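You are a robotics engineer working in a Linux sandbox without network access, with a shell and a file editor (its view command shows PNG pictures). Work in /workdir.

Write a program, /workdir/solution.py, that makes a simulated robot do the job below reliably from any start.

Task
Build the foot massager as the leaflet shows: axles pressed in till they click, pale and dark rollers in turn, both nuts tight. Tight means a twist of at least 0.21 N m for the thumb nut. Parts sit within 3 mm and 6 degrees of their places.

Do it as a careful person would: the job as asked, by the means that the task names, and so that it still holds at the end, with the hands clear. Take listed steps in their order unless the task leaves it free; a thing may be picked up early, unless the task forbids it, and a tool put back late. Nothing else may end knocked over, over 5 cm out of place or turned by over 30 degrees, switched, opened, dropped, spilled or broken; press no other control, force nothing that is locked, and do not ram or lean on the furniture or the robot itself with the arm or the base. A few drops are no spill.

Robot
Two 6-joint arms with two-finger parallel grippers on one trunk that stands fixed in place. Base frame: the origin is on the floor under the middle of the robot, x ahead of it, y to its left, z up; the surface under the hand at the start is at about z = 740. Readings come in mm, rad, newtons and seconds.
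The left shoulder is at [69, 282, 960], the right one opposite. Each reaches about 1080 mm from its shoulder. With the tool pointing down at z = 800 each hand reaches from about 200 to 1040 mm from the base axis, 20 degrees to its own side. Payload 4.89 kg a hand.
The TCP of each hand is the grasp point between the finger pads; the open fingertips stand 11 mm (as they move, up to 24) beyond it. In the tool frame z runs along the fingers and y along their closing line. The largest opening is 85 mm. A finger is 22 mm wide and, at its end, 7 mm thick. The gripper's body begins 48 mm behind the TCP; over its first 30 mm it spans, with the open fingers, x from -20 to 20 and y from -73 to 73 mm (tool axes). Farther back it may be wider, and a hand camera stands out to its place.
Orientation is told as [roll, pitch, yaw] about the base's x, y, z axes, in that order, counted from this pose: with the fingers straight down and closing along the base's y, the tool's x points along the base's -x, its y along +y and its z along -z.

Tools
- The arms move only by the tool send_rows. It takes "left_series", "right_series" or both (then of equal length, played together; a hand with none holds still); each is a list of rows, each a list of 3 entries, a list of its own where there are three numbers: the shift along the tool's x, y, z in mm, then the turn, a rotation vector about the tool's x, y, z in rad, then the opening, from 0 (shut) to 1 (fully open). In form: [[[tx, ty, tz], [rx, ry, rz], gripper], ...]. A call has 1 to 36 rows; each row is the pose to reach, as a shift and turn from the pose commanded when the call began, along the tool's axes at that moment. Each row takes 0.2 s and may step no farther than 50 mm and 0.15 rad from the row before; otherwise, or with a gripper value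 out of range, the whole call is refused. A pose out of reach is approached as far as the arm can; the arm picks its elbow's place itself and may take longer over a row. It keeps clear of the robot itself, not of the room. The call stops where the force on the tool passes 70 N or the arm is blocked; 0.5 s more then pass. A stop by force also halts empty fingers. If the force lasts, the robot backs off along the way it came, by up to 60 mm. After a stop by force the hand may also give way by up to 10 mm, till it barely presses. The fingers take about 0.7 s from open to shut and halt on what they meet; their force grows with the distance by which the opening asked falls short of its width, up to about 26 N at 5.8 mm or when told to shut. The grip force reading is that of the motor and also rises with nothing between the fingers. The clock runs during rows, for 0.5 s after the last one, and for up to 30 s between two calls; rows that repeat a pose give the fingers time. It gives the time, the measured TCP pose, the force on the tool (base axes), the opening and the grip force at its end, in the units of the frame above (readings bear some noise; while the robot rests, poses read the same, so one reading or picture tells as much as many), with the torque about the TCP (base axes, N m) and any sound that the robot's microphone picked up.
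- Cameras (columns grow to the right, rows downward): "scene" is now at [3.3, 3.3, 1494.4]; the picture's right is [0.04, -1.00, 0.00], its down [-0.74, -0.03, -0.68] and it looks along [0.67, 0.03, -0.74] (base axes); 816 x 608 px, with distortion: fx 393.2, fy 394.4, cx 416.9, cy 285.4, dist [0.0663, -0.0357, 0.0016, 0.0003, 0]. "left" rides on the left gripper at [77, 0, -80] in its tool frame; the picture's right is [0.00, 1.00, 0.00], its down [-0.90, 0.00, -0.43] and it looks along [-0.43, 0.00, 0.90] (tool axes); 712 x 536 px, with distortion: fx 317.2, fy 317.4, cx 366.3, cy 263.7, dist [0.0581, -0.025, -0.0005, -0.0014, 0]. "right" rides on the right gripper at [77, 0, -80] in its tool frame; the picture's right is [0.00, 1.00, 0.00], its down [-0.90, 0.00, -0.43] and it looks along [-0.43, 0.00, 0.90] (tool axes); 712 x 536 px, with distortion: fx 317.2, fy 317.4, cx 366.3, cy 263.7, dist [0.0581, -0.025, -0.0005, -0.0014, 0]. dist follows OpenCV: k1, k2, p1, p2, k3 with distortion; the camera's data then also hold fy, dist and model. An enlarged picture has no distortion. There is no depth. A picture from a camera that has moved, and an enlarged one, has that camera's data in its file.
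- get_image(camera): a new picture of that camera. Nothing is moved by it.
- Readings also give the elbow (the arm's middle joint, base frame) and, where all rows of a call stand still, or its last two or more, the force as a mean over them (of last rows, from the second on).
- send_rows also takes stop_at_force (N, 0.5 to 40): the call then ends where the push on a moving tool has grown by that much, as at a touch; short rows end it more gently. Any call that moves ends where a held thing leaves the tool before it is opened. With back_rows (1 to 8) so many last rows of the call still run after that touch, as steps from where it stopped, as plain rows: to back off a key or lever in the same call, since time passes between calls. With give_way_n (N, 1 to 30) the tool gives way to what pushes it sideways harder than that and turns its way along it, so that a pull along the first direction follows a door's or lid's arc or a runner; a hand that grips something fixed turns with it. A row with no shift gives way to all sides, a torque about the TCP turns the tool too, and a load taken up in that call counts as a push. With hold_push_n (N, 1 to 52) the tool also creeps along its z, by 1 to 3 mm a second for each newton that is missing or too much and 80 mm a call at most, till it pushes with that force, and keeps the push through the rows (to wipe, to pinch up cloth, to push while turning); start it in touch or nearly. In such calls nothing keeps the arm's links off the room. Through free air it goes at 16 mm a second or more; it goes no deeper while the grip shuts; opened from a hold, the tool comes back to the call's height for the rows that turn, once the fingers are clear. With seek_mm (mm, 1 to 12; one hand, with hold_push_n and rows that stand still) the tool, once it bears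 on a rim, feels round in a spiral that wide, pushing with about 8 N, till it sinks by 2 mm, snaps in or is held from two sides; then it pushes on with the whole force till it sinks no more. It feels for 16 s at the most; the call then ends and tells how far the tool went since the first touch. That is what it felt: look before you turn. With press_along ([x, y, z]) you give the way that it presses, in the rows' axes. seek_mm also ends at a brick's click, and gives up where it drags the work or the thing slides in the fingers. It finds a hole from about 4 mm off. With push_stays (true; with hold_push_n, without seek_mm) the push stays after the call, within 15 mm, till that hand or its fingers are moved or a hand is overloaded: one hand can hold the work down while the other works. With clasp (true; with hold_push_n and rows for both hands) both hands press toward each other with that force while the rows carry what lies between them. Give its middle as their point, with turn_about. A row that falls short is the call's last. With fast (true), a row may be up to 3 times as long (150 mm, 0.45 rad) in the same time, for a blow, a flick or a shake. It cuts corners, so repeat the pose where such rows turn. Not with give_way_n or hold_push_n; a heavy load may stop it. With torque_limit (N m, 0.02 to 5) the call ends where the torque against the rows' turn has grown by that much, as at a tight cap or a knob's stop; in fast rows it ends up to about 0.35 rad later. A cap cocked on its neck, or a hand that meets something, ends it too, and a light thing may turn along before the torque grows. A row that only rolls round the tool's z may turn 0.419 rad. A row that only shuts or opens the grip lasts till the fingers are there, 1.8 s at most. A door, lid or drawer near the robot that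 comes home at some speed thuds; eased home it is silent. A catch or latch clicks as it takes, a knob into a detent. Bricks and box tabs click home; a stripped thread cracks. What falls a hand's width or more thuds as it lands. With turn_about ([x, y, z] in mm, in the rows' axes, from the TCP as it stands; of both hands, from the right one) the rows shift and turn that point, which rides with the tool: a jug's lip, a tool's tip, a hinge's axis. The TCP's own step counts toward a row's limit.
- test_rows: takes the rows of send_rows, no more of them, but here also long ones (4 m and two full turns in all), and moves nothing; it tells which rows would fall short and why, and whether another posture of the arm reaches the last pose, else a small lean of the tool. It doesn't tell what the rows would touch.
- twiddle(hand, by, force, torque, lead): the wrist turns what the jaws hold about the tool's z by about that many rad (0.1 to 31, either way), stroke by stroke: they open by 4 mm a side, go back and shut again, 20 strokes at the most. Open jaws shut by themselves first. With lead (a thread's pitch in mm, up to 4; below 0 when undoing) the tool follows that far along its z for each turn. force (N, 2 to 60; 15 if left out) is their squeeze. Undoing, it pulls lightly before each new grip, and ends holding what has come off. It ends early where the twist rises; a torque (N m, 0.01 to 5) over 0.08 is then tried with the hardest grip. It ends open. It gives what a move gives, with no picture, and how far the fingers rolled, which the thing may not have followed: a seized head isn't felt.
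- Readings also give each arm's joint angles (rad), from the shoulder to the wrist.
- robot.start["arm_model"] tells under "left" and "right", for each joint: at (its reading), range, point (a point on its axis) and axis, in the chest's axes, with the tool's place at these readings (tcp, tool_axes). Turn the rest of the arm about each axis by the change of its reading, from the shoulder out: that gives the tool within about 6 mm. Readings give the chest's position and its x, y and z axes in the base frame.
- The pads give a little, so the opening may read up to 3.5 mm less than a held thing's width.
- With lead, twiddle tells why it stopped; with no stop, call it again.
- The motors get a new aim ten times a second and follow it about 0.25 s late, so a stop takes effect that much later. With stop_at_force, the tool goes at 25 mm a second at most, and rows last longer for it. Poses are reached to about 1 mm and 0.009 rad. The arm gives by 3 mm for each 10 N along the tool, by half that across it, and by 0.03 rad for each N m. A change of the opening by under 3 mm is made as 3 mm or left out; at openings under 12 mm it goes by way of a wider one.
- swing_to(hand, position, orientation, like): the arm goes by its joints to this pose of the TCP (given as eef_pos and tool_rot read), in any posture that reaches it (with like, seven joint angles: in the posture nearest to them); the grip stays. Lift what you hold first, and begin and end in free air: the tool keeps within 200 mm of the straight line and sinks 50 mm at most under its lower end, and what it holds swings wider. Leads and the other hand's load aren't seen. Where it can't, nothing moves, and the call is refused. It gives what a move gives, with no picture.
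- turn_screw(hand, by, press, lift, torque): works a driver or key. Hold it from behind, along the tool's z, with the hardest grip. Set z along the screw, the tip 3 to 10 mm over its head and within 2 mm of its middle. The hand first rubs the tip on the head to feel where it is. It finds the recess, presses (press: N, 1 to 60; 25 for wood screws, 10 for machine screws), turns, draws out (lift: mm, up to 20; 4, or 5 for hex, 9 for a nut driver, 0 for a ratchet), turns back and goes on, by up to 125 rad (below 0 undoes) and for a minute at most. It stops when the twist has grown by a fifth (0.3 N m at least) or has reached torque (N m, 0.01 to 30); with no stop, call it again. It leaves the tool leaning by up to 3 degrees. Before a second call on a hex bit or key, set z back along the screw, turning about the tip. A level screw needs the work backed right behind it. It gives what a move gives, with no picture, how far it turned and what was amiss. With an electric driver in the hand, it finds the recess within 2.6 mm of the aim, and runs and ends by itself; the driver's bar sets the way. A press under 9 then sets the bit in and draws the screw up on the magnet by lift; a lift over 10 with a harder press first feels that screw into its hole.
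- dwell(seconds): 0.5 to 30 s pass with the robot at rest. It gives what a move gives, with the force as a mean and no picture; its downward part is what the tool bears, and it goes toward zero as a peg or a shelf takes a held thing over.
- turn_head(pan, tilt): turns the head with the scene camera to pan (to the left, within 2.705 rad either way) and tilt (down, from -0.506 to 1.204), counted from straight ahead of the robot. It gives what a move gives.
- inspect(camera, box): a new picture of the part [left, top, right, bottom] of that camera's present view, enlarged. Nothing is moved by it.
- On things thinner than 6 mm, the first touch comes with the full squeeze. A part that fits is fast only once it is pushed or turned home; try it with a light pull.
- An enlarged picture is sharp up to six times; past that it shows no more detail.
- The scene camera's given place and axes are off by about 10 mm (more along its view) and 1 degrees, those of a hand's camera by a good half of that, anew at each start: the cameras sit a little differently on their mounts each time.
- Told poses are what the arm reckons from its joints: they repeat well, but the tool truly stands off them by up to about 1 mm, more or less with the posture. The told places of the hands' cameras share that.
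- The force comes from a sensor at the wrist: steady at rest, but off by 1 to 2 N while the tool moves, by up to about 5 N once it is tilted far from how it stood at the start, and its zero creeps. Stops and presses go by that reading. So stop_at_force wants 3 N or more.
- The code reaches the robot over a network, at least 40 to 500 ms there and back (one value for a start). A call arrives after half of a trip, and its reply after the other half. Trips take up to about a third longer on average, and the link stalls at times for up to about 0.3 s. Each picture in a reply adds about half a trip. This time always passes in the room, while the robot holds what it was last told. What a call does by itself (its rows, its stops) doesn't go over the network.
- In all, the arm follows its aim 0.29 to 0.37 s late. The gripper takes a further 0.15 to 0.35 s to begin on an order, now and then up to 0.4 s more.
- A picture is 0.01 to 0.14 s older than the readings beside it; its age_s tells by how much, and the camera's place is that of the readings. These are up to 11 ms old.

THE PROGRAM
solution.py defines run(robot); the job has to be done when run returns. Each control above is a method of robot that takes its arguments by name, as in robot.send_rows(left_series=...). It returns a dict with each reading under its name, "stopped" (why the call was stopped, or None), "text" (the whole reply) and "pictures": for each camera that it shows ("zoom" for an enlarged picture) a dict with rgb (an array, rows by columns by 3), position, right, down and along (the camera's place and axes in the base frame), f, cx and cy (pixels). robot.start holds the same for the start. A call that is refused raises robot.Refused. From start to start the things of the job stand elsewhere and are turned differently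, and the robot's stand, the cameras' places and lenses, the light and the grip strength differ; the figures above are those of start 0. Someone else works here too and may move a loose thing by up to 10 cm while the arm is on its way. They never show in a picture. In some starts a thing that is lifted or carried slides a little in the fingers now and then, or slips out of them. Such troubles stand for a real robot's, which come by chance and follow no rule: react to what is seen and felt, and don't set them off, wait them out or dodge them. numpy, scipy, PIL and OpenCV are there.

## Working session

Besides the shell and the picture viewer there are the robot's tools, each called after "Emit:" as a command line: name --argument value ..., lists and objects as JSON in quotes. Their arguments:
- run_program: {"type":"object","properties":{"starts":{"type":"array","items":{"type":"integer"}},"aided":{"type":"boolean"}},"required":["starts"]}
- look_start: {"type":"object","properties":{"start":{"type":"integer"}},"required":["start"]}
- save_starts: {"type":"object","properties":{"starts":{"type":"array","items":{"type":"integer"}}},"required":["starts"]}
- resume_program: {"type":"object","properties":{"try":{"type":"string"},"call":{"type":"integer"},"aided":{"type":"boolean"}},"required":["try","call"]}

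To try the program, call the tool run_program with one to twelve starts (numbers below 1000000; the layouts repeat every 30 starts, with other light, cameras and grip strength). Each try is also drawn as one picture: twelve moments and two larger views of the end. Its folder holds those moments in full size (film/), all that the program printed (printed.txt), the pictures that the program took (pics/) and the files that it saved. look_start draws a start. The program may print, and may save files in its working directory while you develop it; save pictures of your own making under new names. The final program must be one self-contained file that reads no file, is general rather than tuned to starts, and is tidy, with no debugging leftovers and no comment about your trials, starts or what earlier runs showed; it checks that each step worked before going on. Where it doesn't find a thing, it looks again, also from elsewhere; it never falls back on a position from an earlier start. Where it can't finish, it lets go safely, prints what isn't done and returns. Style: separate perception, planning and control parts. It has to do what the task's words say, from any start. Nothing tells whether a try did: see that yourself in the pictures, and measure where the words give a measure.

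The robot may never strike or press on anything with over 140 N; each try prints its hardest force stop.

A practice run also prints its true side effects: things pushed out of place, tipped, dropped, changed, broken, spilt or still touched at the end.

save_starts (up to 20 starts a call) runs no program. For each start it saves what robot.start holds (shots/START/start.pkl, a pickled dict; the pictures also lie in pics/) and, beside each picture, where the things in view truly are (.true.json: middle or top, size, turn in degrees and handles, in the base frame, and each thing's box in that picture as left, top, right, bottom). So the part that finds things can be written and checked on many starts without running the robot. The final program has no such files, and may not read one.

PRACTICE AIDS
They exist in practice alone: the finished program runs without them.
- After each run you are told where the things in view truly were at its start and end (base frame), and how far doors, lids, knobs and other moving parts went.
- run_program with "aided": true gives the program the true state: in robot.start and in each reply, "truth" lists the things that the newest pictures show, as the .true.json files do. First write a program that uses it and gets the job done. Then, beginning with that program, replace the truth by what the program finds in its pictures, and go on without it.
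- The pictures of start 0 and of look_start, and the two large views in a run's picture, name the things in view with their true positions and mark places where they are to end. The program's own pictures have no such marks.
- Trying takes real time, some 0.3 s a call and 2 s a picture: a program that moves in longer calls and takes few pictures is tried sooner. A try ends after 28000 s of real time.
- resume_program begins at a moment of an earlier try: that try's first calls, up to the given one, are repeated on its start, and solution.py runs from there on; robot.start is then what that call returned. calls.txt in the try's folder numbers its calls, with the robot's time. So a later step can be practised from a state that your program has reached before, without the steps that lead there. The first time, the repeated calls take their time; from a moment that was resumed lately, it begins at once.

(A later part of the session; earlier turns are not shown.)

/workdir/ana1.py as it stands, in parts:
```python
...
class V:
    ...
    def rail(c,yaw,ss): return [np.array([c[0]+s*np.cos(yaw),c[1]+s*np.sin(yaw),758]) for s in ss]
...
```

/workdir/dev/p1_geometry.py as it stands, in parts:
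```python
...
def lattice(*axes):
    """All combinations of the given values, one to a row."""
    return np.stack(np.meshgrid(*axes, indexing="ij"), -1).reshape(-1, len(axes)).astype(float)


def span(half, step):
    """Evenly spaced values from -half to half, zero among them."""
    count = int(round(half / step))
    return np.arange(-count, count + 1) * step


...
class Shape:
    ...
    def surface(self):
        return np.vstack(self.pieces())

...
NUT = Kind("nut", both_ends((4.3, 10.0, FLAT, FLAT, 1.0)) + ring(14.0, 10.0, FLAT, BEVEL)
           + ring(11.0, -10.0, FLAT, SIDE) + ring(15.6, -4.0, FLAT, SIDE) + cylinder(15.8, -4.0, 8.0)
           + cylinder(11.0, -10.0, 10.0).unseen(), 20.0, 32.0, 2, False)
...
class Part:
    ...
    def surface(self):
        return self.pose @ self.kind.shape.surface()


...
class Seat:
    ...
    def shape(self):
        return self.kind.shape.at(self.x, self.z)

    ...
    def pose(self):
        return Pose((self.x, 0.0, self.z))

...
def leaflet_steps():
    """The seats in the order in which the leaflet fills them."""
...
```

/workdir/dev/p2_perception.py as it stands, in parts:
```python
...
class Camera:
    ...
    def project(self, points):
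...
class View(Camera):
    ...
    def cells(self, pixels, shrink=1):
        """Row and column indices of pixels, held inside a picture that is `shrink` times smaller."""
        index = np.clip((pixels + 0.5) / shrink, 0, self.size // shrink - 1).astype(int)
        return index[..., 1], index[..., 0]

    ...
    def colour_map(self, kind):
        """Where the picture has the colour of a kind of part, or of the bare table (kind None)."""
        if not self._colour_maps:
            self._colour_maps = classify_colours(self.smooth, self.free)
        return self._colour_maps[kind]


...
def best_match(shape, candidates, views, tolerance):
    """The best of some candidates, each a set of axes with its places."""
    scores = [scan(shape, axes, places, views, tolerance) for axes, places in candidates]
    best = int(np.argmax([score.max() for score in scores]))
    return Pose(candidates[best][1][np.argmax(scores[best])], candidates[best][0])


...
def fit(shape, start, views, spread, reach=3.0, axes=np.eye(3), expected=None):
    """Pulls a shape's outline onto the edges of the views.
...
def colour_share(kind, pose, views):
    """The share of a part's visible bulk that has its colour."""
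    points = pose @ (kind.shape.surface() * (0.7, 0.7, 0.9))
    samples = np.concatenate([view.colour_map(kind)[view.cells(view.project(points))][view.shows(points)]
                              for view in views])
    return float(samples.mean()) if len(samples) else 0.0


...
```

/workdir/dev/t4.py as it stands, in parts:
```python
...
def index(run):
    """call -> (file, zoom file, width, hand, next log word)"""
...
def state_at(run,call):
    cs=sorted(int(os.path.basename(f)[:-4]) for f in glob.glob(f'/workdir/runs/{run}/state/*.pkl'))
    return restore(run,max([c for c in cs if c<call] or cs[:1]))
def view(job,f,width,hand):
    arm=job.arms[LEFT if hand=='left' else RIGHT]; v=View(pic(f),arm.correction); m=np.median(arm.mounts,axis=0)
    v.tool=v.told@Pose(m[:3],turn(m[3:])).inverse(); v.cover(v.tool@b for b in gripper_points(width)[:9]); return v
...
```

Emit:
run_program --starts '[0,2,9]'

```text
start 0: the program ran to its end; ended at 765 s after 201 calls; force stops 0; side effects: none; picture: runs/015_start0/film.png
truly, at the start (base frame, mm): rod rail middle [659.0, 13.0, 816.0], turned -91.0 degrees; pale roller middle [548.0, 428.0, 760.0], turned -105.0 degrees; dark roller middle [612.0, -199.0, 760.0], turned -84.0 degrees; pale roller middle [538.0, -180.0, 760.0], turned -146.0 degrees; dark roller middle [655.0, 407.0, 760.0], turned 12.0 degrees; pale roller middle [565.0, 325.0, 760.0], turned -94.0 degrees; dark roller middle [620.0, -278.0, 760.0], turned -84.0 degrees; pale roller middle [542.0, -286.0, 760.0], turned -84.0 degrees; dark roller middle [666.0, 330.0, 760.0], turned -99.0 degrees; pale roller middle [560.0, 245.0, 760.0], turned -94.0 degrees; dark roller middle [628.0, -358.0, 760.0], turned -84.0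 degrees; pale roller middle [550.0, -366.0, 760.0], turned -84.0 degrees; dark roller middle [634.0, 256.0, 760.0], turned 5.0 degrees; spacer sleeve middle [690.0, -176.0, 799.0], turned -84.0 degrees; spacer sleeve middle [696.0, -236.0, 799.0], turned -84.0 degrees; drilled rail middle [554.0, 30.0, 749.0], turned -82.0 degrees
truly, at the end (base frame, mm): rod rail middle [658.0, 13.0, 816.0], turned -91.0 degrees; pale roller middle [548.0, 428.0, 760.0], turned -105.0 degrees; dark roller middle [612.0, -199.0, 760.0], turned -84.0 degrees; pale roller middle [538.0, -180.0, 760.0], turned -146.0 degrees; dark roller middle [655.0, 407.0, 760.0], turned 12.0 degrees; pale roller middle [565.0, 325.0, 760.0], turned -94.0 degrees; dark roller middle [620.0, -278.0, 760.0], turned -84.0 degrees; pale roller middle [542.0, -286.0, 760.0], turned -84.0 degrees; dark roller middle [666.0, 330.0, 760.0], turned -99.0 degrees; pale roller middle [560.0, 245.0, 760.0], turned -94.0 degrees; dark roller middle [628.0, -358.0, 760.0], turned -84.0 degrees; pale roller middle [550.0, -366.0, 760.0], turned -84.0 degrees; dark roller middle [634.0, 256.0, 760.0], turned 5.0 degrees; spacer sleeve middle [657.0, -95.0, 809.0], turned 13.0 degrees; spacer sleeve middle [660.0, 120.0, 809.0], turned 0.0 degrees; drilled rail middle [658.0, 12.0, 869.0], turned -91.0 degrees
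Setback: the nut is no longer where it was.

start 2: the program ran to its end; ended at 866 s after 213 calls; force stops 0; side effects: none; picture: runs/015_start2/film.png
truly, at the start (base frame, mm): rod rail middle [772.0, -60.0, 816.0], turned -60.0 degrees; pale roller middle [629.0, 331.0, 760.0], turned -12.0 degrees; dark roller middle [680.0, -285.0, 760.0], turned -90.0 degrees; pale roller middle [579.0, -278.0, 760.0], turned 22.0 degrees; dark roller middle [694.0, 315.0, 760.0], turned -89.0 degrees; pale roller middle [617.0, 234.0, 760.0], turned -89.0 degrees; dark roller middle [680.0, -365.0, 760.0], turned -90.0 degrees; pale roller middle [572.0, -351.0, 760.0], turned 92.0 degrees; dark roller middle [695.0, 235.0, 760.0], turned -89.0 degrees; pale roller middle [618.0, 154.0, 760.0], turned -89.0 degrees; dark roller middle [706.0, -429.0, 760.0], turned -76.0 degrees; pale roller middle [587.0, -443.0, 760.0], turned 82.0 degrees; dark roller middle [704.0, 172.0, 760.0], turned -156.0 degrees; spacer sleeve middle [760.0, -270.0, 799.0], turned -90.0 degrees; spacer sleeve middle [760.0, -330.0, 799.0], turned -90.0 degrees; drilled rail middle [604.0, -68.0, 749.0], turned -103.0 degrees
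truly, at the end (base frame, mm): rod rail middle [771.0, -59.0, 816.0], turned -60.0 degrees; pale roller middle [629.0, 331.0, 760.0], turned -12.0 degrees; dark roller middle [680.0, -285.0, 760.0], turned -90.0 degrees; pale roller middle [579.0, -278.0, 760.0], turned 22.0 degrees; dark roller middle [694.0, 315.0, 760.0], turned -89.0 degrees; pale roller middle [617.0, 234.0, 760.0], turned -89.0 degrees; dark roller middle [680.0, -365.0, 760.0], turned -90.0 degrees; pale roller middle [572.0, -351.0, 760.0], turned 92.0 degrees; dark roller middle [695.0, 235.0, 760.0], turned -89.0 degrees; pale roller middle [618.0, 154.0, 760.0], turned -89.0 degrees; dark roller middle [706.0, -429.0, 760.0], turned -76.0 degrees; pale roller middle [587.0, -443.0, 760.0], turned 82.0 degrees; dark roller middle [704.0, 172.0, 760.0], turned -156.0 degrees; spacer sleeve middle [825.0, -153.0, 809.0], turned -152.0 degrees; spacer sleeve middle [718.0, 35.0, 809.0], turned -151.0 degrees; drilled rail middle [772.0, -59.0, 869.0], turned 120.0 degrees

start 9: the program ran to its end; ended at 955 s after 251 calls; force stops 0; side effects: none; picture: runs/015_start9/film.png
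truly, at the start (base frame, mm): rod rail middle [648.0, 28.0, 816.0], turned -91.0 degrees; pale roller middle [536.0, 390.0, 760.0], turned -81.0 degrees; dark roller middle [630.0, -185.0, 760.0], turned -90.0 degrees; pale roller middle [550.0, -159.0, 760.0], turned 73.0 degrees; dark roller middle [613.0, 403.0, 760.0], turned -81.0 degrees; pale roller middle [549.0, 312.0, 760.0], turned -81.0 degrees; dark roller middle [765.0, -334.0, 757.0], turned 80.0 degrees; pale roller middle [552.0, -265.0, 760.0], turned -90.0 degrees; dark roller middle [626.0, 324.0, 760.0], turned -81.0 degrees; pale roller middle [551.0, 249.0, 760.0], turned -109.0 degrees; dark roller middle [627.0, -319.0, 760.0], turned -176.0 degrees; pale roller middle [540.0, -328.0, 760.0], turned 120.0 degrees; dark roller middle [631.0, 237.0, 760.0], turned -98.0 degrees; spacer sleeve middle [710.0, -170.0, 799.0], turned -90.0 degrees; spacer sleeve middle [710.0, -230.0, 799.0], turned -90.0 degrees; drilled rail middle [570.0, 13.0, 749.0], turned -88.0 degrees
truly, at the end (base frame, mm): rod rail middle [647.0, 30.0, 816.0], turned -91.0 degrees; pale roller middle [536.0, 390.0, 760.0], turned -81.0 degrees; dark roller middle [630.0, -185.0, 760.0], turned -90.0 degrees; pale roller middle [550.0, -159.0, 760.0], turned 73.0 degrees; dark roller middle [613.0, 403.0, 760.0], turned -81.0 degrees; pale roller middle [549.0, 312.0, 760.0], turned -81.0 degrees; dark roller middle [765.0, -334.0, 757.0], turned 80.0 degrees; pale roller middle [552.0, -265.0, 760.0], turned -90.0 degrees; dark roller middle [626.0, 324.0, 760.0], turned -81.0 degrees; pale roller middle [551.0, 249.0, 760.0], turned -109.0 degrees; dark roller middle [627.0, -319.0, 760.0], turned -176.0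 degrees; pale roller middle [540.0, -328.0, 760.0], turned 120.0 degrees; dark roller middle [631.0, 237.0, 760.0], turned -98.0 degrees; spacer sleeve middle [646.0, -78.0, 809.0], turned -15.0 degrees; spacer sleeve middle [649.0, 138.0, 809.0], turned -2.0 degrees; drilled rail middle [647.0, 30.0, 869.0], turned -91.0 degrees
Setback: the nut is no longer where it was.
Setback: the nut is no longer where it was.
Setback: the right nut is not tight.
```

```bash
cd /workdir; awk '/== right nut/,0' runs/015_start0/log.txt | grep -v track_level | cut -c1-260 | head -150
```

```text
== right nut (call 93, t 216.1)
  #95 218.7 send r n2  [660.0, 13.4, 948.9] [0.004, -0.002, 1.555] F [0.4, 0.2, 0.4] M -0.01 w 61.4 0.0  
  #96 222.0 send r n13  [708.8, -364.9, 948.4] [0.003, -0.005, -0.038] F [0.4, 0.3, 0.5] M 0.0 w 45.5 0.1  
  #97 228.1 send r n27 {'stop_at_force': 6.0} [708.4, -364.4, 821.8] [0.003, -0.005, -0.037] F [0.3, 0.3, 0.5] M -0.02 w 45.5 0.2  
  #98 look d[-0.11  0.26  0.33] r[ 1.91 -5.21 -1.47]
    confirm_part 0.1s nut [ 708.4  -364.46  758.87] t0 None
!! SETBACK the nut is no longer where it was
== recover right nut (call 98, t 228.1)
  #99 229.6 send r n1  [708.4, -364.5, 821.8] [0.003, -0.005, -0.037] F [0.3, 0.3, 0.4] M -0.01 w 54.8 0.1  
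  #100 230.9 send r n3  [708.3, -364.4, 867.1] [0.003, -0.005, -0.037] F [0.0, 0.0, 0.4] M -0.01 w 54.8 0.0  
  #101 232.7 send r n5  [708.4, -364.1, 1019.4] [0.003, -0.005, -0.037] F [0.1, 0.1, 0.0] M -0.02 w 54.8 0.2  
  #102 234.8 send r n7  [649.6, -107.2, 1020.0] [0.003, -0.003, 0.0] F [0.5, 0.3, 0.2] M 0.0 w 85.1 0.1  
  #103 look d[-0.56  0.06 -0.05] r[ 2.77 -3.37 -0.89]
  #104 237.8 send r n10  [770.1, -277.9, 1030.2] [-0.002, -0.001, 0.0] F [0.3, 0.2, 0.6] M 0.0 w 85.1 0.1  
  #105 look d[-0.09  0.21 -0.01] r[-2.37 -1.15  0.32]
  #106 240.3 send r n8  [740.5, -427.9, 1030.3] [-0.002, -0.003, 0.904] F [0.2, 0.5, 0.4] M -0.02 w 85.1 0.1  
  #107 242.0 send r n5 {'stop_at_force': 6.0} [740.5, -428.0, 1009.5] [-0.002, -0.003, 0.902] F [0.3, 0.1, 0.0] M 0.0 w 85.1 0.0  
  #108 look d[ 0.71 -0.15 -0.33] r[ 1.63 -3.75  2.68]
  #109 244.6 send r n8  [620.8, -418.0, 1010.3] [0.0, -0.003, 0.005] F [0.4, -0.1, 0.5] M 0.0 w 85.1 0.1  
  #110 look d[ 0.35 -0.24  0.37] r[-1.52 -1.58  5.29]
    track_assembly 0.5s d[-0.15 -0.52  0.05] r[-1.53  1.    1.09] at [659.3   13.66 758.67]
    seated_match 0.0s right nut s0.19 v1.00 c0.01 d[0.13 0.72 8.16]
    find_parts 1.5s dark roller up=True want 3: [([612.0, -198.0, 761.0], 0), ([620.0, -278.0, 761.0], 0), ([627.0, -357.0, 761.0], 0)]
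    find_parts 0.6s pale roller up=True want 3: [([550.0, -365.0, 761.0], 0), ([538.0, -179.0, 761.0], 0), ([542.0, -285.0, 761.0], 0)]
    find_parts 4.5s nut up=False want 2: [([715.0, -309.0, 759.0], 0), ([753.0, -279.0, 754.0], 26)]
== right nut (call 110, t 244.6)
  #112 254.6 send r n5  [714.2, -308.1, 1009.6] [-0.002, -0.004, 0.11] F [-0.2, -0.1, -0.1] M -0.02 w 46.2 0.1  
  #113 262.5 send r n36 {'stop_at_force': 6.0} [714.9, -308.9, 831.4] [-0.002, -0.004, 0.11] F [0.4, 0.2, 0.3] M 0.01 w 46.2 0.1  
  #114 263.8 send r n3 {'stop_at_force': 6.0} [715.0, -309.0, 822.4] [-0.002, -0.004, 0.11] F [0.6, 0.1, 0.7] M 0.01 w 46.2 0.0  
  #115 look d[0.32 0.17 0.31] r[-1.51 -3.52  1.  ]
    confirm_part 0.1s nut [ 714.56 -308.71  758.86] t0 d[-0.17  0.43 -0.  ] r[0. 0. 0.]
  #116 265.2 send r n2  [714.6, -308.9, 806.9] [-0.002, -0.004, 0.11] F [0.2, -0.1, 0.3] M 0.0 w 46.2 0.1  
  #117 267.3 send r n7 {'stop_at_force': 6.0} [714.3, -308.8, 776.5] [-0.002, -0.004, 0.11] F [0.3, 0.2, 0.8] M 0.0 w 46.2 0.1  
  #118 269.4 send r n1  [714.3, -308.9, 776.7] [-0.002, -0.004, 0.11] F [0.1, -0.5, 0.7] M 0.0 w 31.8 26.0  
    plan_placements 0.3s (1.56 0 5.1) (1.30 0 5.2) (1.82 0 5.6)
  #120 276.2 send r n24  [658.2, -66.6, 948.1] [0.004, -0.001, 1.557] F [0.5, -0.4, -0.6] M 0.0 w 31.8 25.6  
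  #121 look d[-0.2  -0.2  -0.13] r[ 3.04  2.67 -0.47]
    locate_held 0.2s s0.92 v0.84 d[-0.23  0.51 -0.38] r[ 0.46  3.02 -0.  ] grip [-0.23  0.51 17.61]
    track_assembly 0.5s d[-0.1  -0.05  0.19] r[ 0.96 -0.79 -2.33] at [659.2   13.62 758.86]
  #123 278.3 send r n2  [658.1, -94.6, 928.6] [0.002, -0.001, 1.557] F [0.2, 0.6, -0.4] M 0.0 w 31.8 25.6  
  #124 280.6 send r n11 {'stop_at_force': 7.0} [657.8, -94.5, 914.2] [0.002, -0.001, 1.557] F [0.1, 0.2, 1.0] M 0.0 w 31.8 25.9 stopped in row 9 (right hand): TOUCH 
  #125 301.1 twid r n0 {'by': 6.0, 'force': 15.0, 'torque': 0.06, 'lead': 1.25} [657.5, -95.4, 913.1] [0.0, -0.002, -1.3] F [0.3, 0.2, 0.3] M -0.01 w 48.5 0.0  {'fingers rolled': 6.004, 'strokes': 3}
  #126 302.4 send r n1  [657.5, -95.4, 913.1] [0.0, -0.002, -1.3] F [0.3, 0.4, 0.5] M -0.01 w 57.4 0.0  
  #127 303.7 send r n3  [657.5, -95.7, 958.3] [0.0, -0.002, -1.3] F [0.7, 0.0, 0.1] M -0.01 w 57.4 0.1  
  #128 look d[-0.06  0.22  0.07] r[-0.9   2.59 -0.78]
    track_assembly 2.7s d[ 0.6  -0.12 -0.36] r[-0.36 -0.3  -1.54] at [659.8  13.5 758.5]
    seated_match 0.0s right nut s0.92 v1.00 c1.00 d[-0.11 -0.42  6.06]
== tighten right nut (call 128, t 303.7)
  #129 310.2 send r n14  [461.9, -435.6, 1049.3] [-0.002, 0.002, -0.082] F [0.4, -0.2, -0.1] M -0.02 w 57.4 0.0  
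  #130 311.3 send r n2  [449.8, -456.9, 1049.1] [-0.001, 0.002, -0.007] F [0.4, 0.5, 0.7] M -0.01 w 85.1 0.0  
  #131 315.4 send l n16  [661.5, 142.4, 1050.6] [0.002, -0.302, -1.59] F [-0.3, 0.0, 1.4] M 0.03 w 66.2 0.0  
  #132 321.3 send l n26 {'stop_at_force': 6.0} [662.0, 142.6, 927.3] [0.002, -0.302, -1.59] F [0.0, -0.4, 1.3] M 0.02 w 66.2 0.2  
  #133 look d[-0.72 -0.67  0.92] r[-3.93  0.22 -0.7 ]
    track_assembly 0.6s d[-0.78 -0.22 -0.8 ] r[0.3  1.34 2.21] at [659.01  13.28 757.7 ]
    seated_match 0.1s right nut s0.90 v0.86 c0.95 d[-0.22 -0.04  6.44]
  #134 323.3 send l n2  [660.8, 139.3, 916.7] [0.002, -0.302, -1.59] F [0.1, 0.6, 0.6] M 0.02 w 66.2 0.0  
  #135 325.6 send l n8 {'stop_at_force': 6.0} [660.7, 128.8, 882.9] [0.002, -0.302, -1.59] F [0.4, -0.2, 0.5] M 0.01 w 66.2 0.0  
  #136 327.5 send l n1  [660.7, 128.9, 882.8] [0.002, -0.302, -1.59] F [0.5, -0.1, 0.6] M 0.0 w 52.2 25.6  
  #137 330.9 send r n13  [658.2, -94.7, 1049.9] [0.004, -0.004, 1.55] F [0.8, -0.2, 0.2] M -0.01 w 46.2 0.0  
  #138 336.0 send r n22 {'stop_at_force': 6.0} [658.0, -95.0, 949.3] [0.004, -0.006, 1.548] F [0.7, 0.2, 0.4] M -0.01 w 46.2 0.1  
  #139 look d[ 0.94 -0.03  0.02] r[ 5.2   3.94 -7.05]
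    track_assembly 0.5s d[0.15 0.26 1.05] r[ 0.01 -0.4   2.61] at [659.16  13.53 758.76]
    seated_match 0.1s right nut s0.95 v1.00 c1.00 d[-0.26  0.12  5.9 ]
  #140 337.9 send r n2  [657.9, -94.9, 936.0] [0.001, 0.004, 1.557] F [0.8, 0.4, 0.1] M 0.01 w 46.2 0.1  
  #141 339.8 send r n6 {'stop_at_force': 6.0} [658.1, -94.7, 910.8] [0.001, 0.004, 1.557] F [0.9, 0.2, -0.1] M -0.02 w 46.2 0.1  
  #142 394.0 twid r n0 {'by': 15.0, 'force': 15.0, 'torque': 0.32, 'lead': 1.25} [658.1, -95.0, 908.1] [0.014, -0.002, -0.873] F [0.5, 0.1, 0.3] M 0.0 w 45.9 0.0  {'fingers rolled': 14.992, 'strokes': 6}
  #143 395.1 send r n2  [657.7, -94.2, 908.2] [-0.005, 0.002, -0.873] F [0.8, 0.4, 0.2] M 0.01 w 45.9 0.1  
  #144 460.1 twid r n0 {'by': 15.0, 'force': 15.0, 'torque': 0.32, 'lead': 1.25} [657.7, -95.0, 905.9] [0.004, 0.004, -0.162] F [0.6, 0.3, 0.4] M -0.01 w 45.1 0.1  {'fingers rolled': 14.992, 'strokes': 6}
  #145 461.2 send r n2  [657.4, -94.1, 906.0] [-0.006, 0.002, -0.162] F [1.1, 0.2, 0.1] M -0.02 w 45.1 0.1  
  #146 488.8 twid r n0 {'by': 15.0, 'force': 15.0, 'torque': 0.32, 'lead': 1.25} [657.4, -94.5, 905.1] [-0.004, 0.004, 0.274] F [1.4, 0.3, 0.1] M -0.01 w 44.8 0.0 the twist at the wrist rose to the torque asked for {'fingers rolled': 2.566, 'strokes': 4}
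  #147 491.0 send r n1  [657.4, -94.5, 905.1] [-0.004, 0.004, 0.274] F [1.2, 0.6, 0.4] M 0.01 w 30.3 26.1  
  #148 492.0 send r n15 {'torque_limit': 0.27} [657.3, -94.5, 905.1] [-0.002, 0.004, 0.273] F [0.9, 0.6, 0.1] M -0.01 w 30.0 25.8 stopped in row 2 (right hand): the torque grew by the amount asked; the commanded pose is now the measured one 
  #149 493.3 send r n1  [657.3, -94.5, 905.0] [-0.002, 0.004, 0.273] F [1.1, 0.2, 0.0] M 0.0 w 39.6 0.1  
  #150 494.4 send r n2  [657.4, -94.2, 950.1] [-0.002, 0.002, 0.273] F [0.6, 0.6, 0.0] M 0.01 w 39.6 0.0  
  #151 look d[-0.33  0.45 -0.15] r[-0.39 -0.9  -0.56]
    track_assembly 0.5s d[-0.07  0.74 -0.56] r[ 0.52 -1.55 -1.25] at [659.1   14.28 758.2 ]
    seated_match 0.0s right nut s0.91 v1.00 c0.91 d[-0.06  0.35  0.23]
  #152 496.6 send l n1  [660.7, 128.9, 882.8] [0.004, -0.302, -1.588] F [0.0, -0.4, 1.0] M 0.02 w 61.4 0.1  
  #153 497.6 send l n2  [660.6, 142.7, 925.7] [0.004, -0.302, -1.588] F [0.0, -0.2, 1.2] M 0.0 w 61.4 0.1  
== left nut (call 153, t 497.6)
  #154 499.5 send l n4  [660.0, 142.7, 1050.1] [0.004, -0.302, -1.588] F [-0.3, 0.1, 0.7] M 0.02 w 61.4 0.1  
  #155 503.4 send l n16  [449.8, 502.1, 1049.0] [-0.004, -0.005, -0.002] F [0.0, -0.2, 0.4] M -0.01 w 85.1 0.0  
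  #157 506.0 send r n8  [780.0, -275.9, 950.4] [-0.002, 0.449, 0.128] F [1.1, 0.0, 2.0] M -0.01 w 46.2 0.1  
  #158 512.5 send r n29 {'stop_at_force': 6.0} [779.7, -275.8, 811.3] [-0.002, 0.449, 0.129] F [1.3, 0.3, 2.4] M 0.03 w 46.2 0.2  
  #159 look d[-0.47 -0.22  0.58] r[-2.18  0.77 -2.5 ]
    confirm_part 0.1s nut [ 753.19 -278.82  754.12] t26 d[ 0.79  0.52 -0.21] r[  4.21 -25.39  -0.41]
  #160 513.9 send r n2  [773.3, -276.4, 798.0] [0.005, 0.421, 0.131] F [1.7, -0.2, 1.8] M 0.0 w 46.2 0.0  
  #161 516.2 send r n8 {'stop_at_force': 6.0} [761.6, -277.7, 770.6] [0.005, 0.421, 0.131] F [1.6, -0.3, 2.0] M -0.02 w 46.2 0.1  
  #162 517.5 send r n1  [761.6, -277.7, 770.7] [0.005, 0.421, 0.131] F [1.5, 0.0, 1.8] M -0.01 w 29.6 26.3  
    plan_placements 0.3s (1.56 0 4.9) (1.29 0 5.0) (1.82 0 5.4)
  #164 526.6 send r n33  [662.2, 150.3, 947.6] [-0.002, 0.002, 1.552] F [0.9, 0.1, -0.7] M 0.0 w 29.6 26.4  
  #165 look d[ 1.58 -0.01 -0.34] r[-1.74  0.32 -5.42]
    locate_held 0.2s s0.95 v0.75 d[0.67 0.54 0.23] r[ -5.12 -13.24  -0.06] grip [ 0.67  0.54 18.21]
    track_assembly 0.6s d[-0.24 -0.77  0.52] r[-0.41  0.59  2.95] at [658.86  13.51 758.72]
  #167 528.8 send r n2  [659.4, 121.5, 929.0] [0.0, 0.002, 1.552] F [0.5, 0.3, -0.6] M 0.01 w 29.6 26.1  
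  #168 531.1 send r n11 {'stop_at_force': 7.0} [659.3, 121.6, 914.7] [-0.002, 0.004, 1.55] F [0.1, 0.4, 1.8] M -0.02 w 29.6 26.4 stopped in row 9 (right hand): TOUCH 
  #169 561.0 twid r n0 {'by': 6.0, 'force': 15.0, 'torque': 0.06, 'lead': 1.25} [659.7, 121.0, 913.5] [-0.004, -0.003, -1.295] F [0.7, 0.2, 0.5] M 0.0 w 45.1 0.1  {'fingers rolled': 6.004, 'strokes': 4}
  #170 562.3 send r n1  [659.7, 121.0, 913.5] [-0.004, -0.003, -1.295] F [0.6, 0.1, 0.6] M 0.01 w 54.0 0.0  
  #171 563.6 send r n3  [660.2, 121.0, 958.8] [-0.004, -0.003, -1.295] F [0.6, 0.6, 0.1] M 0.01 w 54.0 0.0  
  #172 look d[0.45 0.31 0.19] r[-1.03  0.8  -0.38]
    track_assembly 0.5s d[-0.66 -0.56  0.37] r[-0.27 -1.03  2.68] at [658.19  12.95 759.08]
    seated_match 0.1s left nut s0.83 v1.00 c1.00 d[0.83 0.85 6.96]
== tighten left nut (call 172, t 563.6)
  #173 570.3 send r n25  [658.2, -117.7, 957.6] [-0.003, -0.304, 1.569] F [0.0, -0.2, 1.1] M -0.01 w 65.9 0.1  
  #174 572.6 send r n8 {'stop_at_force': 6.0} [658.0, -116.8, 925.9] [-0.002, -0.302, 1.568] F [-0.3, -0.1, 1.1] M 0.0 w 65.9 0.1  
  #175 look d[ 1.35  0.18 -1.07] r[ 3.36 -1.55  4.44]
    track_assembly 0.7s d[-0.    0.19 -0.6 ] r[ 0.7   1.35 -0.11] at [658.19  13.14 758.49]
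    seated_match 0.1s left nut s0.79 v0.56 c0.99 d[ 0.62 -0.08  6.8 ]
  #176 574.8 send r n2  [656.7, -114.6, 917.1] [-0.002, -0.302, 1.568] F [-0.4, -0.6, 1.1] M -0.01 w 65.9 0.1  
  #177 577.1 send r n8 {'stop_at_force': 6.0} [656.4, -103.8, 883.2] [-0.002, -0.302, 1.568] F [-0.1, -0.8, 1.6] M 0.0 w 65.9 0.0  
  #178 579.0 send r n1  [656.5, -104.0, 883.2] [-0.003, -0.302, 1.568] F [-0.3, -1.0, 2.0] M 0.03 w 52.2 25.8  
  #179 582.6 send l n13  [658.0, 120.2, 1050.8] [0.003, -0.001, -1.581] F [0.3, -0.2, 0.4] M 0.0 w 46.2 0.1  
  #180 587.5 send l n21 {'stop_at_force': 6.0} [658.2, 120.0, 950.8] [0.003, -0.001, -1.579] F [0.1, 0.1, 1.2] M 0.01 w 46.2 0.1  
  #181 look d[-1.55 -1.43  0.98] r[-4.05 -1.93 -0.32]
    track_assembly 0.5s d[-0.86 -0.57 -0.31] r[-0.15 -1.62 -1.06] at [657.33  12.56 758.18]
    seated_match 0.0s left nut s0.87 v1.00 c0.98 d[0.92 0.29 6.01]
  #182 589.4 send l n2  [659.5, 121.2, 935.8] [0.003, -0.001, -1.579] F [-0.2, -0.4, 0.9] M 0.01 w 46.2 0.0  
  #183 591.3 send l n6 {'stop_at_force': 6.0} [659.6, 121.1, 910.7] [0.003, -0.001, -1.579] F [-0.5, -0.3, 0.6] M 0.01 w 46.2 0.0  
  #184 654.8 twid l n0 {'by': 15.0, 'force': 15.0, 'torque': 0.32, 'lead': 1.25} [659.7, 121.3, 908.9] [-0.007, -0.019, -0.869] F [0.0, -0.5, 0.9] M 0.01 w 48.1 0.0  {'fingers rolled': 14.992, 'strokes': 6}
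  #185 655.9 send l n2  [658.6, 120.0, 908.9] [-0.004, 0.0, -0.869] F [-0.3, -0.6, 0.8] M 0.01 w 48.1 0.0  
  #186 720.8 twid l n0 {'by': 15.0, 'force': 15.0, 'torque': 0.32, 'lead': 1.25} [659.1, 120.4, 907.5] [0.012, 0.012, -0.161] F [-0.2, -0.5, 0.4] M 0.0 w 48.1 0.1  {'fingers rolled': 14.992, 'strokes': 7}
  #187 721.9 send l n2  [658.5, 120.7, 906.9] [0.002, -0.002, -0.16] F [-0.1, 0.0, 0.6] M 0.0 w 48.1 0.1  
  #188 740.5 twid l n0 {'by': 15.0, 'force': 15.0, 'torque': 0.32, 'lead': 1.25} [658.8, 120.5, 906.5] [0.004, -0.002, -2.953] F [0.4, -0.2, 0.2] M -0.01 w 48.1 0.0 the twist at the wrist rose to the torque asked for {'fingers rolled': 2.094, 'strokes': 3}
  #189 742.0 send l n1  [658.7, 120.5, 906.6] [0.004, -0.002, -2.953] F [0.3, 0.7, 0.5] M 0.03 w 29.6 26.0  
  #190 743.2 send l n15 {'torque_limit': 0.27} [658.7, 120.6, 906.6] [0.003, -0.002, -2.969] F [-0.2, 0.0, 0.6] M -0.26 w 29.6 25.9 stopped in row 3 (left hand): the torque grew by the amount asked; the commanded pose is now the measured one 
  #191 744.5 send l n1  [658.7, 120.6, 906.6] [0.004, -0.001, -2.958] F [0.1, -0.3, 0.1] M -0.01 w 39.2 0.2  
  #192 745.5 send l n2  [658.2, 120.6, 951.8] [0.004, 0.0, -2.958] F [0.0, -0.3, 0.0] M 0.0 w 39.2 0.0  
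  #193 look d[-1.48 -0.26  0.25] r[-0.46  2.   10.98]
    track_assembly 0.5s d[ 0.21 -0.37 -0.29] r[ 0.99  1.22 -1.48] at [657.54  12.19 757.89]
    seated_match 0.0s left nut s0.96 v1.00 c0.99 d[0.63 0.42 0.18]
  #194 747.6 send r n1  [656.4, -104.2, 883.3] [-0.002, -0.302, 1.564] F [-0.6, -0.8, 1.4] M -0.02 w 61.4 0.0  
  #195 748.9 send r n3  [656.3, -117.2, 925.8] [-0.002, -0.302, 1.564] F [-0.6, -0.8, 0.8] M -0.04 w 61.4 0.0  
  #196 750.4 send r n1  [656.2, -117.3, 925.8] [-0.002, -0.302, 1.564] F [-0.7, -0.8, 1.0] M -0.04 w 70.7 0.1  
  #197 751.7 send r n3  [656.1, -130.9, 969.0] [-0.002, -0.302, 1.564] F [-0.4, -0.6, 1.0] M -0.03 w 70.7 0.0  
  #198 757.8 send l n26  [459.1, 484.8, 1049.5] [-0.002, -0.005, -0.134] F [-0.2, -0.2, 0.4] M -0.01 w 39.2 0.0  
  #199 759.5 send l n2  [449.4, 501.7, 1049.6] [-0.003, -0.007, 0.0] F [0.2, -0.2, 0.4] M 0.0 w 85.1 0.0  
  #200 763.9 send r n18  [462.0, -438.4, 1048.3] [0.021, -0.007, 0.1] F [0.1, 0.1, 0.5] M -0.01 w 70.7 0.2  
  #201 765.0 send r n2  [448.8, -459.0, 1048.4] [0.001, -0.005, 0.003] F [0.5, 0.4, 0.2] M -0.01 w 85.1 0.0  
```

View /workdir/runs/015_start0/film.png

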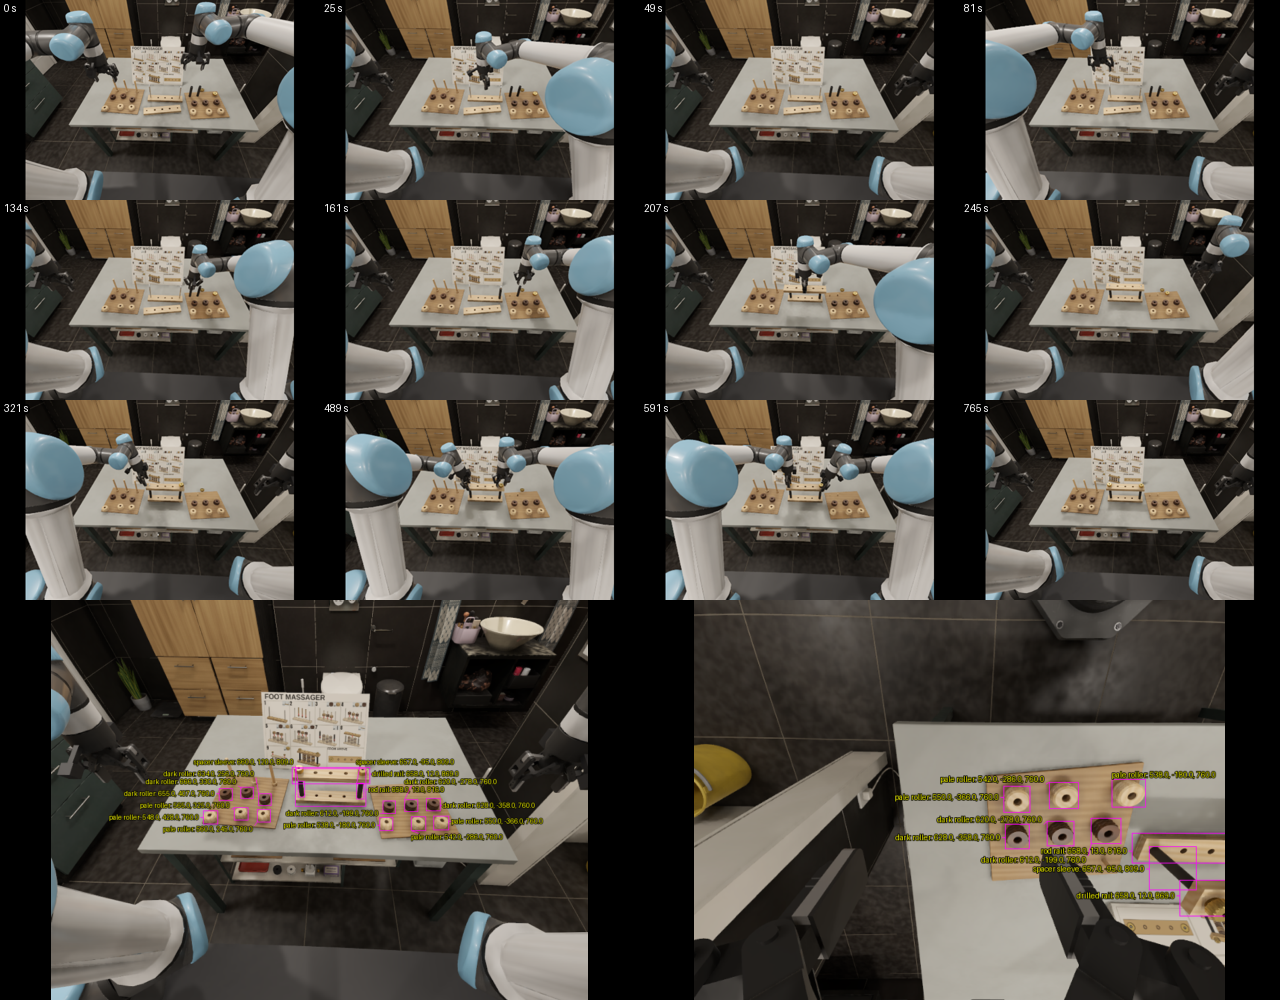

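```bash
cd /workdir; grep -E "==|SETBACK|twid|heard|seated_match|left the tool|torque_limit|seek|confirm_part" runs/015_start9/log.txt | cut -c1-280; echo; grep -E "==|SETBACK|twid|heard|seated_match|left the tool|torque_limit|seek" runs/015_start2/log.txt | cut -c1-280
```

```text
== right sleeve (call 41, t 98.6)
    confirm_part 0.4s sleeve [ 710.53 -168.57  799.16] t0 d[ 0.45 -0.2  -0.47] r[0. 0. 0.]
    seated_match 0.0s right sleeve s0.79 v1.00 c0.99 d[ 0.39  0.22 -0.16]
== left sleeve (call 58, t 160.0)
    confirm_part 0.3s sleeve [ 710.64 -228.79  799.3 ] t0 d[ 0.66 -0.19 -0.68] r[0. 0. 0.]
    seated_match 0.0s left sleeve s0.80 v1.00 c0.93 d[ 0.44 -0.11 -0.28]
== drilled rail (call 75, t 196.7)
    confirm_part 0.1s drilled rail [569.66  12.9  747.99] t0 d[0.65 1.92 1.06] r[ 1.4  -0.14  4.72]
  #89 228.9 send r n3 {'hold_push_n': 8.0, 'seek_mm': 3.0} [648.0, 29.1, 884.7] [-0.005, -0.025, 1.561] F [-0.2, -0.2, 1.4] M 0.0 w 51.9 33.9 stopped in row 3 (right hand): it sank and bears again, or is held from two sides; the commanded pose is now the measured one 
    seated_match 0.0s drilled rail s0.92 v0.84 c0.98 d[ 0.    0.   -0.04]
== right nut (call 92, t 231.7)
    confirm_part 0.1s nut [ 691.19 -301.05  757.68] t0 None
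!! SETBACK the nut is no longer where it was
== recover right nut (call 97, t 243.7)
    seated_match 0.0s right nut s0.12 v1.00 c0.00 d[0.66 0.24 8.51]
== right nut (call 109, t 262.6)
    confirm_part 0.1s nut [ 691.32 -301.09  758.02] t0 None
!! SETBACK the nut is no longer where it was
== recover right nut (call 114, t 283.2)
    seated_match 0.0s right nut s0.15 v1.00 c0.01 d[0.45 0.43 8.37]
== right nut (call 126, t 301.7)
    confirm_part 0.1s nut [ 691.24 -301.09  757.59] t0 d[-0.85  0.25  0.68] r[0. 0. 0.]
  #141 360.7 twid r n0 {'by': 6.0, 'force': 15.0, 'torque': 0.06, 'lead': 1.25} [647.1, -78.2, 913.0] [-0.002, 0.004, -1.295] F [-0.5, -0.8, 0.2] M 0.01 w 48.0 0.1  {'fingers rolled': 6.004, 'strokes': 3}
    seated_match 0.1s right nut s0.92 v1.00 c1.00 d[ 0.2  -0.25  6.12]
== tighten right nut (call 144, t 363.5)
    seated_match 0.1s right nut s0.90 v1.00 c0.93 d[0.2  0.21 6.33]
    seated_match 0.1s right nut s0.95 v1.00 c0.98 d[0.35 0.46 5.61]
  #158 457.6 twid r n0 {'by': 15.0, 'force': 15.0, 'torque': 0.32, 'lead': 1.25} [647.1, -78.7, 906.7] [-0.002, -0.007, -0.874] F [0.5, 0.3, 0.5] M 0.0 w 44.7 0.1  {'fingers rolled': 14.992, 'strokes': 6}
  #160 523.5 twid r n0 {'by': 15.0, 'force': 15.0, 'torque': 0.32, 'lead': 1.25} [647.6, -79.1, 904.7] [0.012, 0.002, -0.155] F [-0.1, -0.1, 0.4] M -0.01 w 44.7 0.0  {'fingers rolled': 14.992, 'strokes': 6}
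  #162 554.4 twid r n0 {'by': 15.0, 'force': 15.0, 'torque': 0.32, 'lead': 1.25} [647.1, -78.0, 904.7] [-0.002, 0.015, 0.388] F [-0.6, -0.9, 0.9] M -0.01 w 44.7 0.0 the twist at the wrist rose to the torque asked for {'fingers rolled': 3.508, 'strokes': 4}
  #164 557.9 send r n15 {'torque_limit': 0.27} [647.1, -78.0, 904.7] [-0.002, 0.015, 0.372] F [-0.2, -0.2, 1.0] M -0.19 w 29.7 33.1 stopped in row 3 (right hand): the torque grew by the amount asked; the commanded pose is now the measured one 
    seated_match 0.0s right nut s0.92 v1.00 c0.20 d[-0.19 -0.19  0.56]
!! SETBACK the right nut is not tight
== recover right nut (call 169, t 564.7)
    seated_match 0.0s right nut s0.92 v1.00 c0.68 d[-1.1  -0.66  3.59]
== tighten right nut (call 183, t 588.9)
    seated_match 0.1s right nut s0.93 v1.00 c0.90 d[0.22 0.24 0.08]
    seated_match 0.0s right nut s0.94 v1.00 c0.97 d[-0.03 -0.25  0.33]
  #196 645.3 twid r n0 {'by': 15.0, 'force': 15.0, 'torque': 0.32, 'lead': 1.25} [646.1, -78.2, 905.7] [-0.002, -0.002, 1.782] F [0.0, 0.6, 0.1] M 0.01 w 48.0 0.1 the twist at the wrist rose to the torque asked for {'fingers rolled': 0.733, 'strokes': 2}
  #198 648.9 send r n15 {'torque_limit': 0.27} [646.1, -78.2, 905.8] [-0.002, -0.002, 1.768] F [-0.2, 0.4, 0.4] M -0.3 w 29.7 33.4 stopped in row 3 (right hand): the torque grew by the amount asked; the commanded pose is now the measured one 
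    seated_match 0.0s right nut s0.96 v1.00 c0.82 d[-0.02  0.02 -0.1 ]
== left nut (call 203, t 655.9)
    confirm_part 0.2s nut [ 688.46 -362.38  758.29] t0 d[-0.53  0.08  0.03] r[0. 0. 0.]
  #219 714.6 twid r n0 {'by': 6.0, 'force': 15.0, 'torque': 0.06, 'lead': 1.25} [649.3, 138.3, 913.0] [-0.002, 0.001, -1.292] F [0.2, 0.3, 0.5] M -0.02 w 48.0 0.1  {'fingers rolled': 6.004, 'strokes': 3}
    seated_match 0.1s left nut s0.93 v1.00 c1.00 d[0.31 0.29 7.47]
== tighten left nut (call 222, t 717.4)
    seated_match 0.0s left nut s0.92 v1.00 c0.98 d[ 0.21 -0.04  6.4 ]
    seated_match 0.1s left nut s0.89 v1.00 c0.95 d[0.35 0.16 6.81]
  #234 813.4 twid l n0 {'by': 15.0, 'force': 15.0, 'torque': 0.32, 'lead': 1.25} [648.4, 138.8, 907.0] [-0.005, 0.007, -0.869] F [-1.1, 0.5, -0.4] M 0.0 w 47.1 0.1  {'fingers rolled': 14.992, 'strokes': 6}
  #236 880.8 twid l n0 {'by': 15.0, 'force': 15.0, 'torque': 0.32, 'lead': 1.25} [648.0, 138.2, 904.4] [0.002, 0.017, -0.152] F [-0.8, 1.1, 0.4] M -0.01 w 47.1 0.1  {'fingers rolled': 14.992, 'strokes': 7}
  #238 930.6 twid l n0 {'by': 15.0, 'force': 15.0, 'torque': 0.32, 'lead': 1.25} [648.5, 138.0, 904.8] [-0.002, 0.005, -0.352] F [-0.9, 0.8, 0.1] M 0.01 w 46.8 0.1 the twist at the wrist rose to the torque asked for {'fingers rolled': 2.653, 'strokes': 6}
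  #240 933.5 send l n15 {'torque_limit': 0.27} [648.4, 138.0, 904.8] [-0.002, 0.005, -0.369] F [-2.2, 1.3, 0.4] M -0.31 w 29.7 33.8 stopped in row 3 (left hand): the torque grew by the amount asked; the commanded pose is now the measured one 
    seated_match 0.0s left nut s0.91 v1.00 c0.95 d[-0.16 -0.07  0.01]

== right sleeve (call 43, t 99.8)
    seated_match 0.0s right sleeve s0.79 v1.00 c0.87 d[-0.16 -0.28 -0.25]
== left sleeve (call 60, t 164.9)
    seated_match 0.0s left sleeve s0.85 v1.00 c0.96 d[ 0.07  0.11 -0.42]
== drilled rail (call 77, t 198.5)
    seated_match 0.0s drilled rail s0.93 v0.87 c1.00 d[ 0.03 -0.02 -0.06]
== right nut (call 94, t 241.9)
  #109 300.3 twid r n0 {'by': 6.0, 'force': 15.0, 'torque': 0.06, 'lead': 1.25} [826.7, -152.0, 911.9] [-0.002, 0.0, -0.766] F [0.7, 0.4, -0.5] M 0.0 w 47.2 0.1  {'fingers rolled': 6.004, 'strokes': 3}
    seated_match 0.0s right nut s0.94 v1.00 c1.00 d[ 0.12 -0.58  5.22]
== tighten right nut (call 112, t 303.1)
    seated_match 0.0s right nut s0.89 v1.00 c0.98 d[-0.44  0.01  6.55]
    seated_match 0.1s right nut s0.98 v1.00 c0.72 d[-0.39 -0.47  6.95]
  #126 400.4 twid r n0 {'by': 15.0, 'force': 15.0, 'torque': 0.32, 'lead': 1.25} [826.1, -151.9, 908.8] [0.004, 0.005, -0.332] F [0.4, -0.4, -0.4] M 0.0 w 48.0 0.1  {'fingers rolled': 14.992, 'strokes': 6}
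  #128 467.7 twid r n0 {'by': 15.0, 'force': 15.0, 'torque': 0.32, 'lead': 1.25} [826.0, -152.2, 905.7] [-0.007, 0.0, 0.382] F [0.3, -0.4, -0.9] M 0.0 w 48.0 0.0  {'fingers rolled': 14.992, 'strokes': 7}
  #130 507.4 twid r n0 {'by': 15.0, 'force': 15.0, 'torque': 0.32, 'lead': 1.25} [826.2, -151.8, 905.8] [-0.002, -0.005, 0.56] F [0.7, -0.6, -1.0] M 0.0 w 48.0 0.0 the twist at the wrist rose to the torque asked for {'fingers rolled': 2.635, 'strokes': 5}
  #132 510.1 send r n15 {'torque_limit': 0.27} [826.2, -151.8, 905.8] [0.0, -0.005, 0.545] F [1.5, -0.5, -0.8] M -0.22 w 29.6 39.0 stopped in row 3 (right hand): the torque grew by the amount asked; the commanded pose is now the measured one 
    seated_match 0.0s right nut s0.93 v1.00 c0.92 d[-0.76 -0.21  0.55]
== left nut (call 137, t 516.8)
  #181 648.8 twid r n0 {'by': 6.0, 'force': 15.0, 'torque': 0.06, 'lead': 1.25} [717.7, 34.7, 911.7] [-0.005, 0.005, -0.764] F [0.4, -0.2, -1.1] M -0.01 w 47.2 0.1  {'fingers rolled': 6.004, 'strokes': 3}
    seated_match 0.0s left nut s0.94 v1.00 c1.00 d[-0.13  0.34  6.79]
== tighten left nut (call 184, t 651.4)
    seated_match 0.0s left nut s0.00 v0.00 c0.00 d[0. 0. 0.]
    seated_match 0.0s left nut s0.87 v1.00 c0.99 d[-0.1   0.21  6.28]
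  #196 746.8 twid l n0 {'by': 15.0, 'force': 15.0, 'torque': 0.32, 'lead': 1.25} [718.3, 34.4, 908.3] [0.002, -0.016, -0.339] F [0.0, -0.5, -0.7] M 0.0 w 48.0 0.0  {'fingers rolled': 14.992, 'strokes': 7}
  #198 804.3 twid l n0 {'by': 15.0, 'force': 15.0, 'torque': 0.32, 'lead': 1.25} [718.0, 34.8, 906.4] [-0.007, -0.007, -2.768] F [-0.3, -0.8, -0.4] M 0.0 w 48.0 0.0  {'fingers rolled': 14.992, 'strokes': 6}
  #200 841.8 twid l n0 {'by': 15.0, 'force': 15.0, 'torque': 0.32, 'lead': 1.25} [717.6, 34.8, 906.7] [-0.002, -0.007, -0.192] F [0.0, -0.3, -0.5] M 0.0 w 48.0 0.0 the twist at the wrist rose to the torque asked for {'fingers rolled': 3.334, 'strokes': 4}
  #202 844.4 send l n15 {'torque_limit': 0.27} [717.5, 34.9, 906.7] [0.0, -0.007, -0.209] F [-0.3, 0.2, -0.4] M -0.18 w 29.6 38.0 stopped in row 3 (left hand): the torque grew by the amount asked; the commanded pose is now the measured one 
    seated_match 0.0s left nut s0.93 v1.00 c0.88 d[-0.58  0.18  0.6 ]
```

```bash
cd /workdir; cat > dev/x.py <<'EOF'
exec(open('/workdir/dev/t4.py').read())
run='015_start9'; I=index(run); ims=[]
for c in (97,114,131,167):
    if c not in I: print(c,'missing',[k for k in I if abs(k-c)<6]); continue
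    f,z,w,h,nx=I[c]; job=state_at(run,c); v=view(job,f,w,h)
    if c<150:
        part=min([p for p in job.scene.loose if p.kind is NUT],key=lambda p:np.linalg.norm(p.pose.p-[691,-301,758])); pose=part.pose
        places = pose.p + lattice(span(8.0, 1.0), span(8.0, 1.0), [0.0])
        m=fit(NUT.shape, best_match(NUT.shape, [(pose.R, places)], [v], 1.2), [v], (5,5,1,.005,.005,.04), reach=2.0); pose=m.pose
        print(c,m.support,m.seen,colour_share(NUT,m.pose,[v]))
    else: pose=job.scene.rail@leaflet_steps()[-2].pose
    u=v.project(pose.p).astype(int); 
    cm=v.colour_map(NUT)
    crop=lambda a:a[max(0,u[1]-90):u[1]+90,max(0,u[0]-120):u[0]+120]
    ims+=[cv2.resize(crop(v.rgb[:,:,::-1]),(360,270)),cv2.resize(crop(cv2.cvtColor(cm*255,cv2.COLOR_GRAY2BGR)),(360,270))]
    rgb=v.smooth; top=rgb.max(2); grey=(v.free>0)&(top>90)&(rgb.min(2)>0.72*top); print('grey',grey.mean(),np.median(rgb[grey],0), 'nut',np.median(v.smooth[v.cells(v.project(pose@(NUT.shape.surface()*(.7,.7,.9))))],0))
cv2.imwrite('/workdir/v/a.png',np.vstack([np.hstack(ims[k:k+4]) for k in range(0,len(ims),4)]))
EOF
python3 dev/x.py
```

```text
97 0.9830642938613892 1.0 0.2366412213740458
grey 0.28994948012745264 [146.95 131.74 115.75] nut [228.21 214.45 195.24]
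114 0.9833866953849792 1.0 0.22900763358778625
grey 0.2932825339594164 [151.75 136.03 119.55] nut [235.27 221.1  201.9 ]
131 0.9851097464561462 1.0 0.9389312977099237
grey 0.29218199731678685 [169.42 151.95 133.77] nut [254.59 245.9  218.36]
grey 0.36468377913801775 [150.78 134.93 118.45] nut [223.94 210.69 196.06]
```

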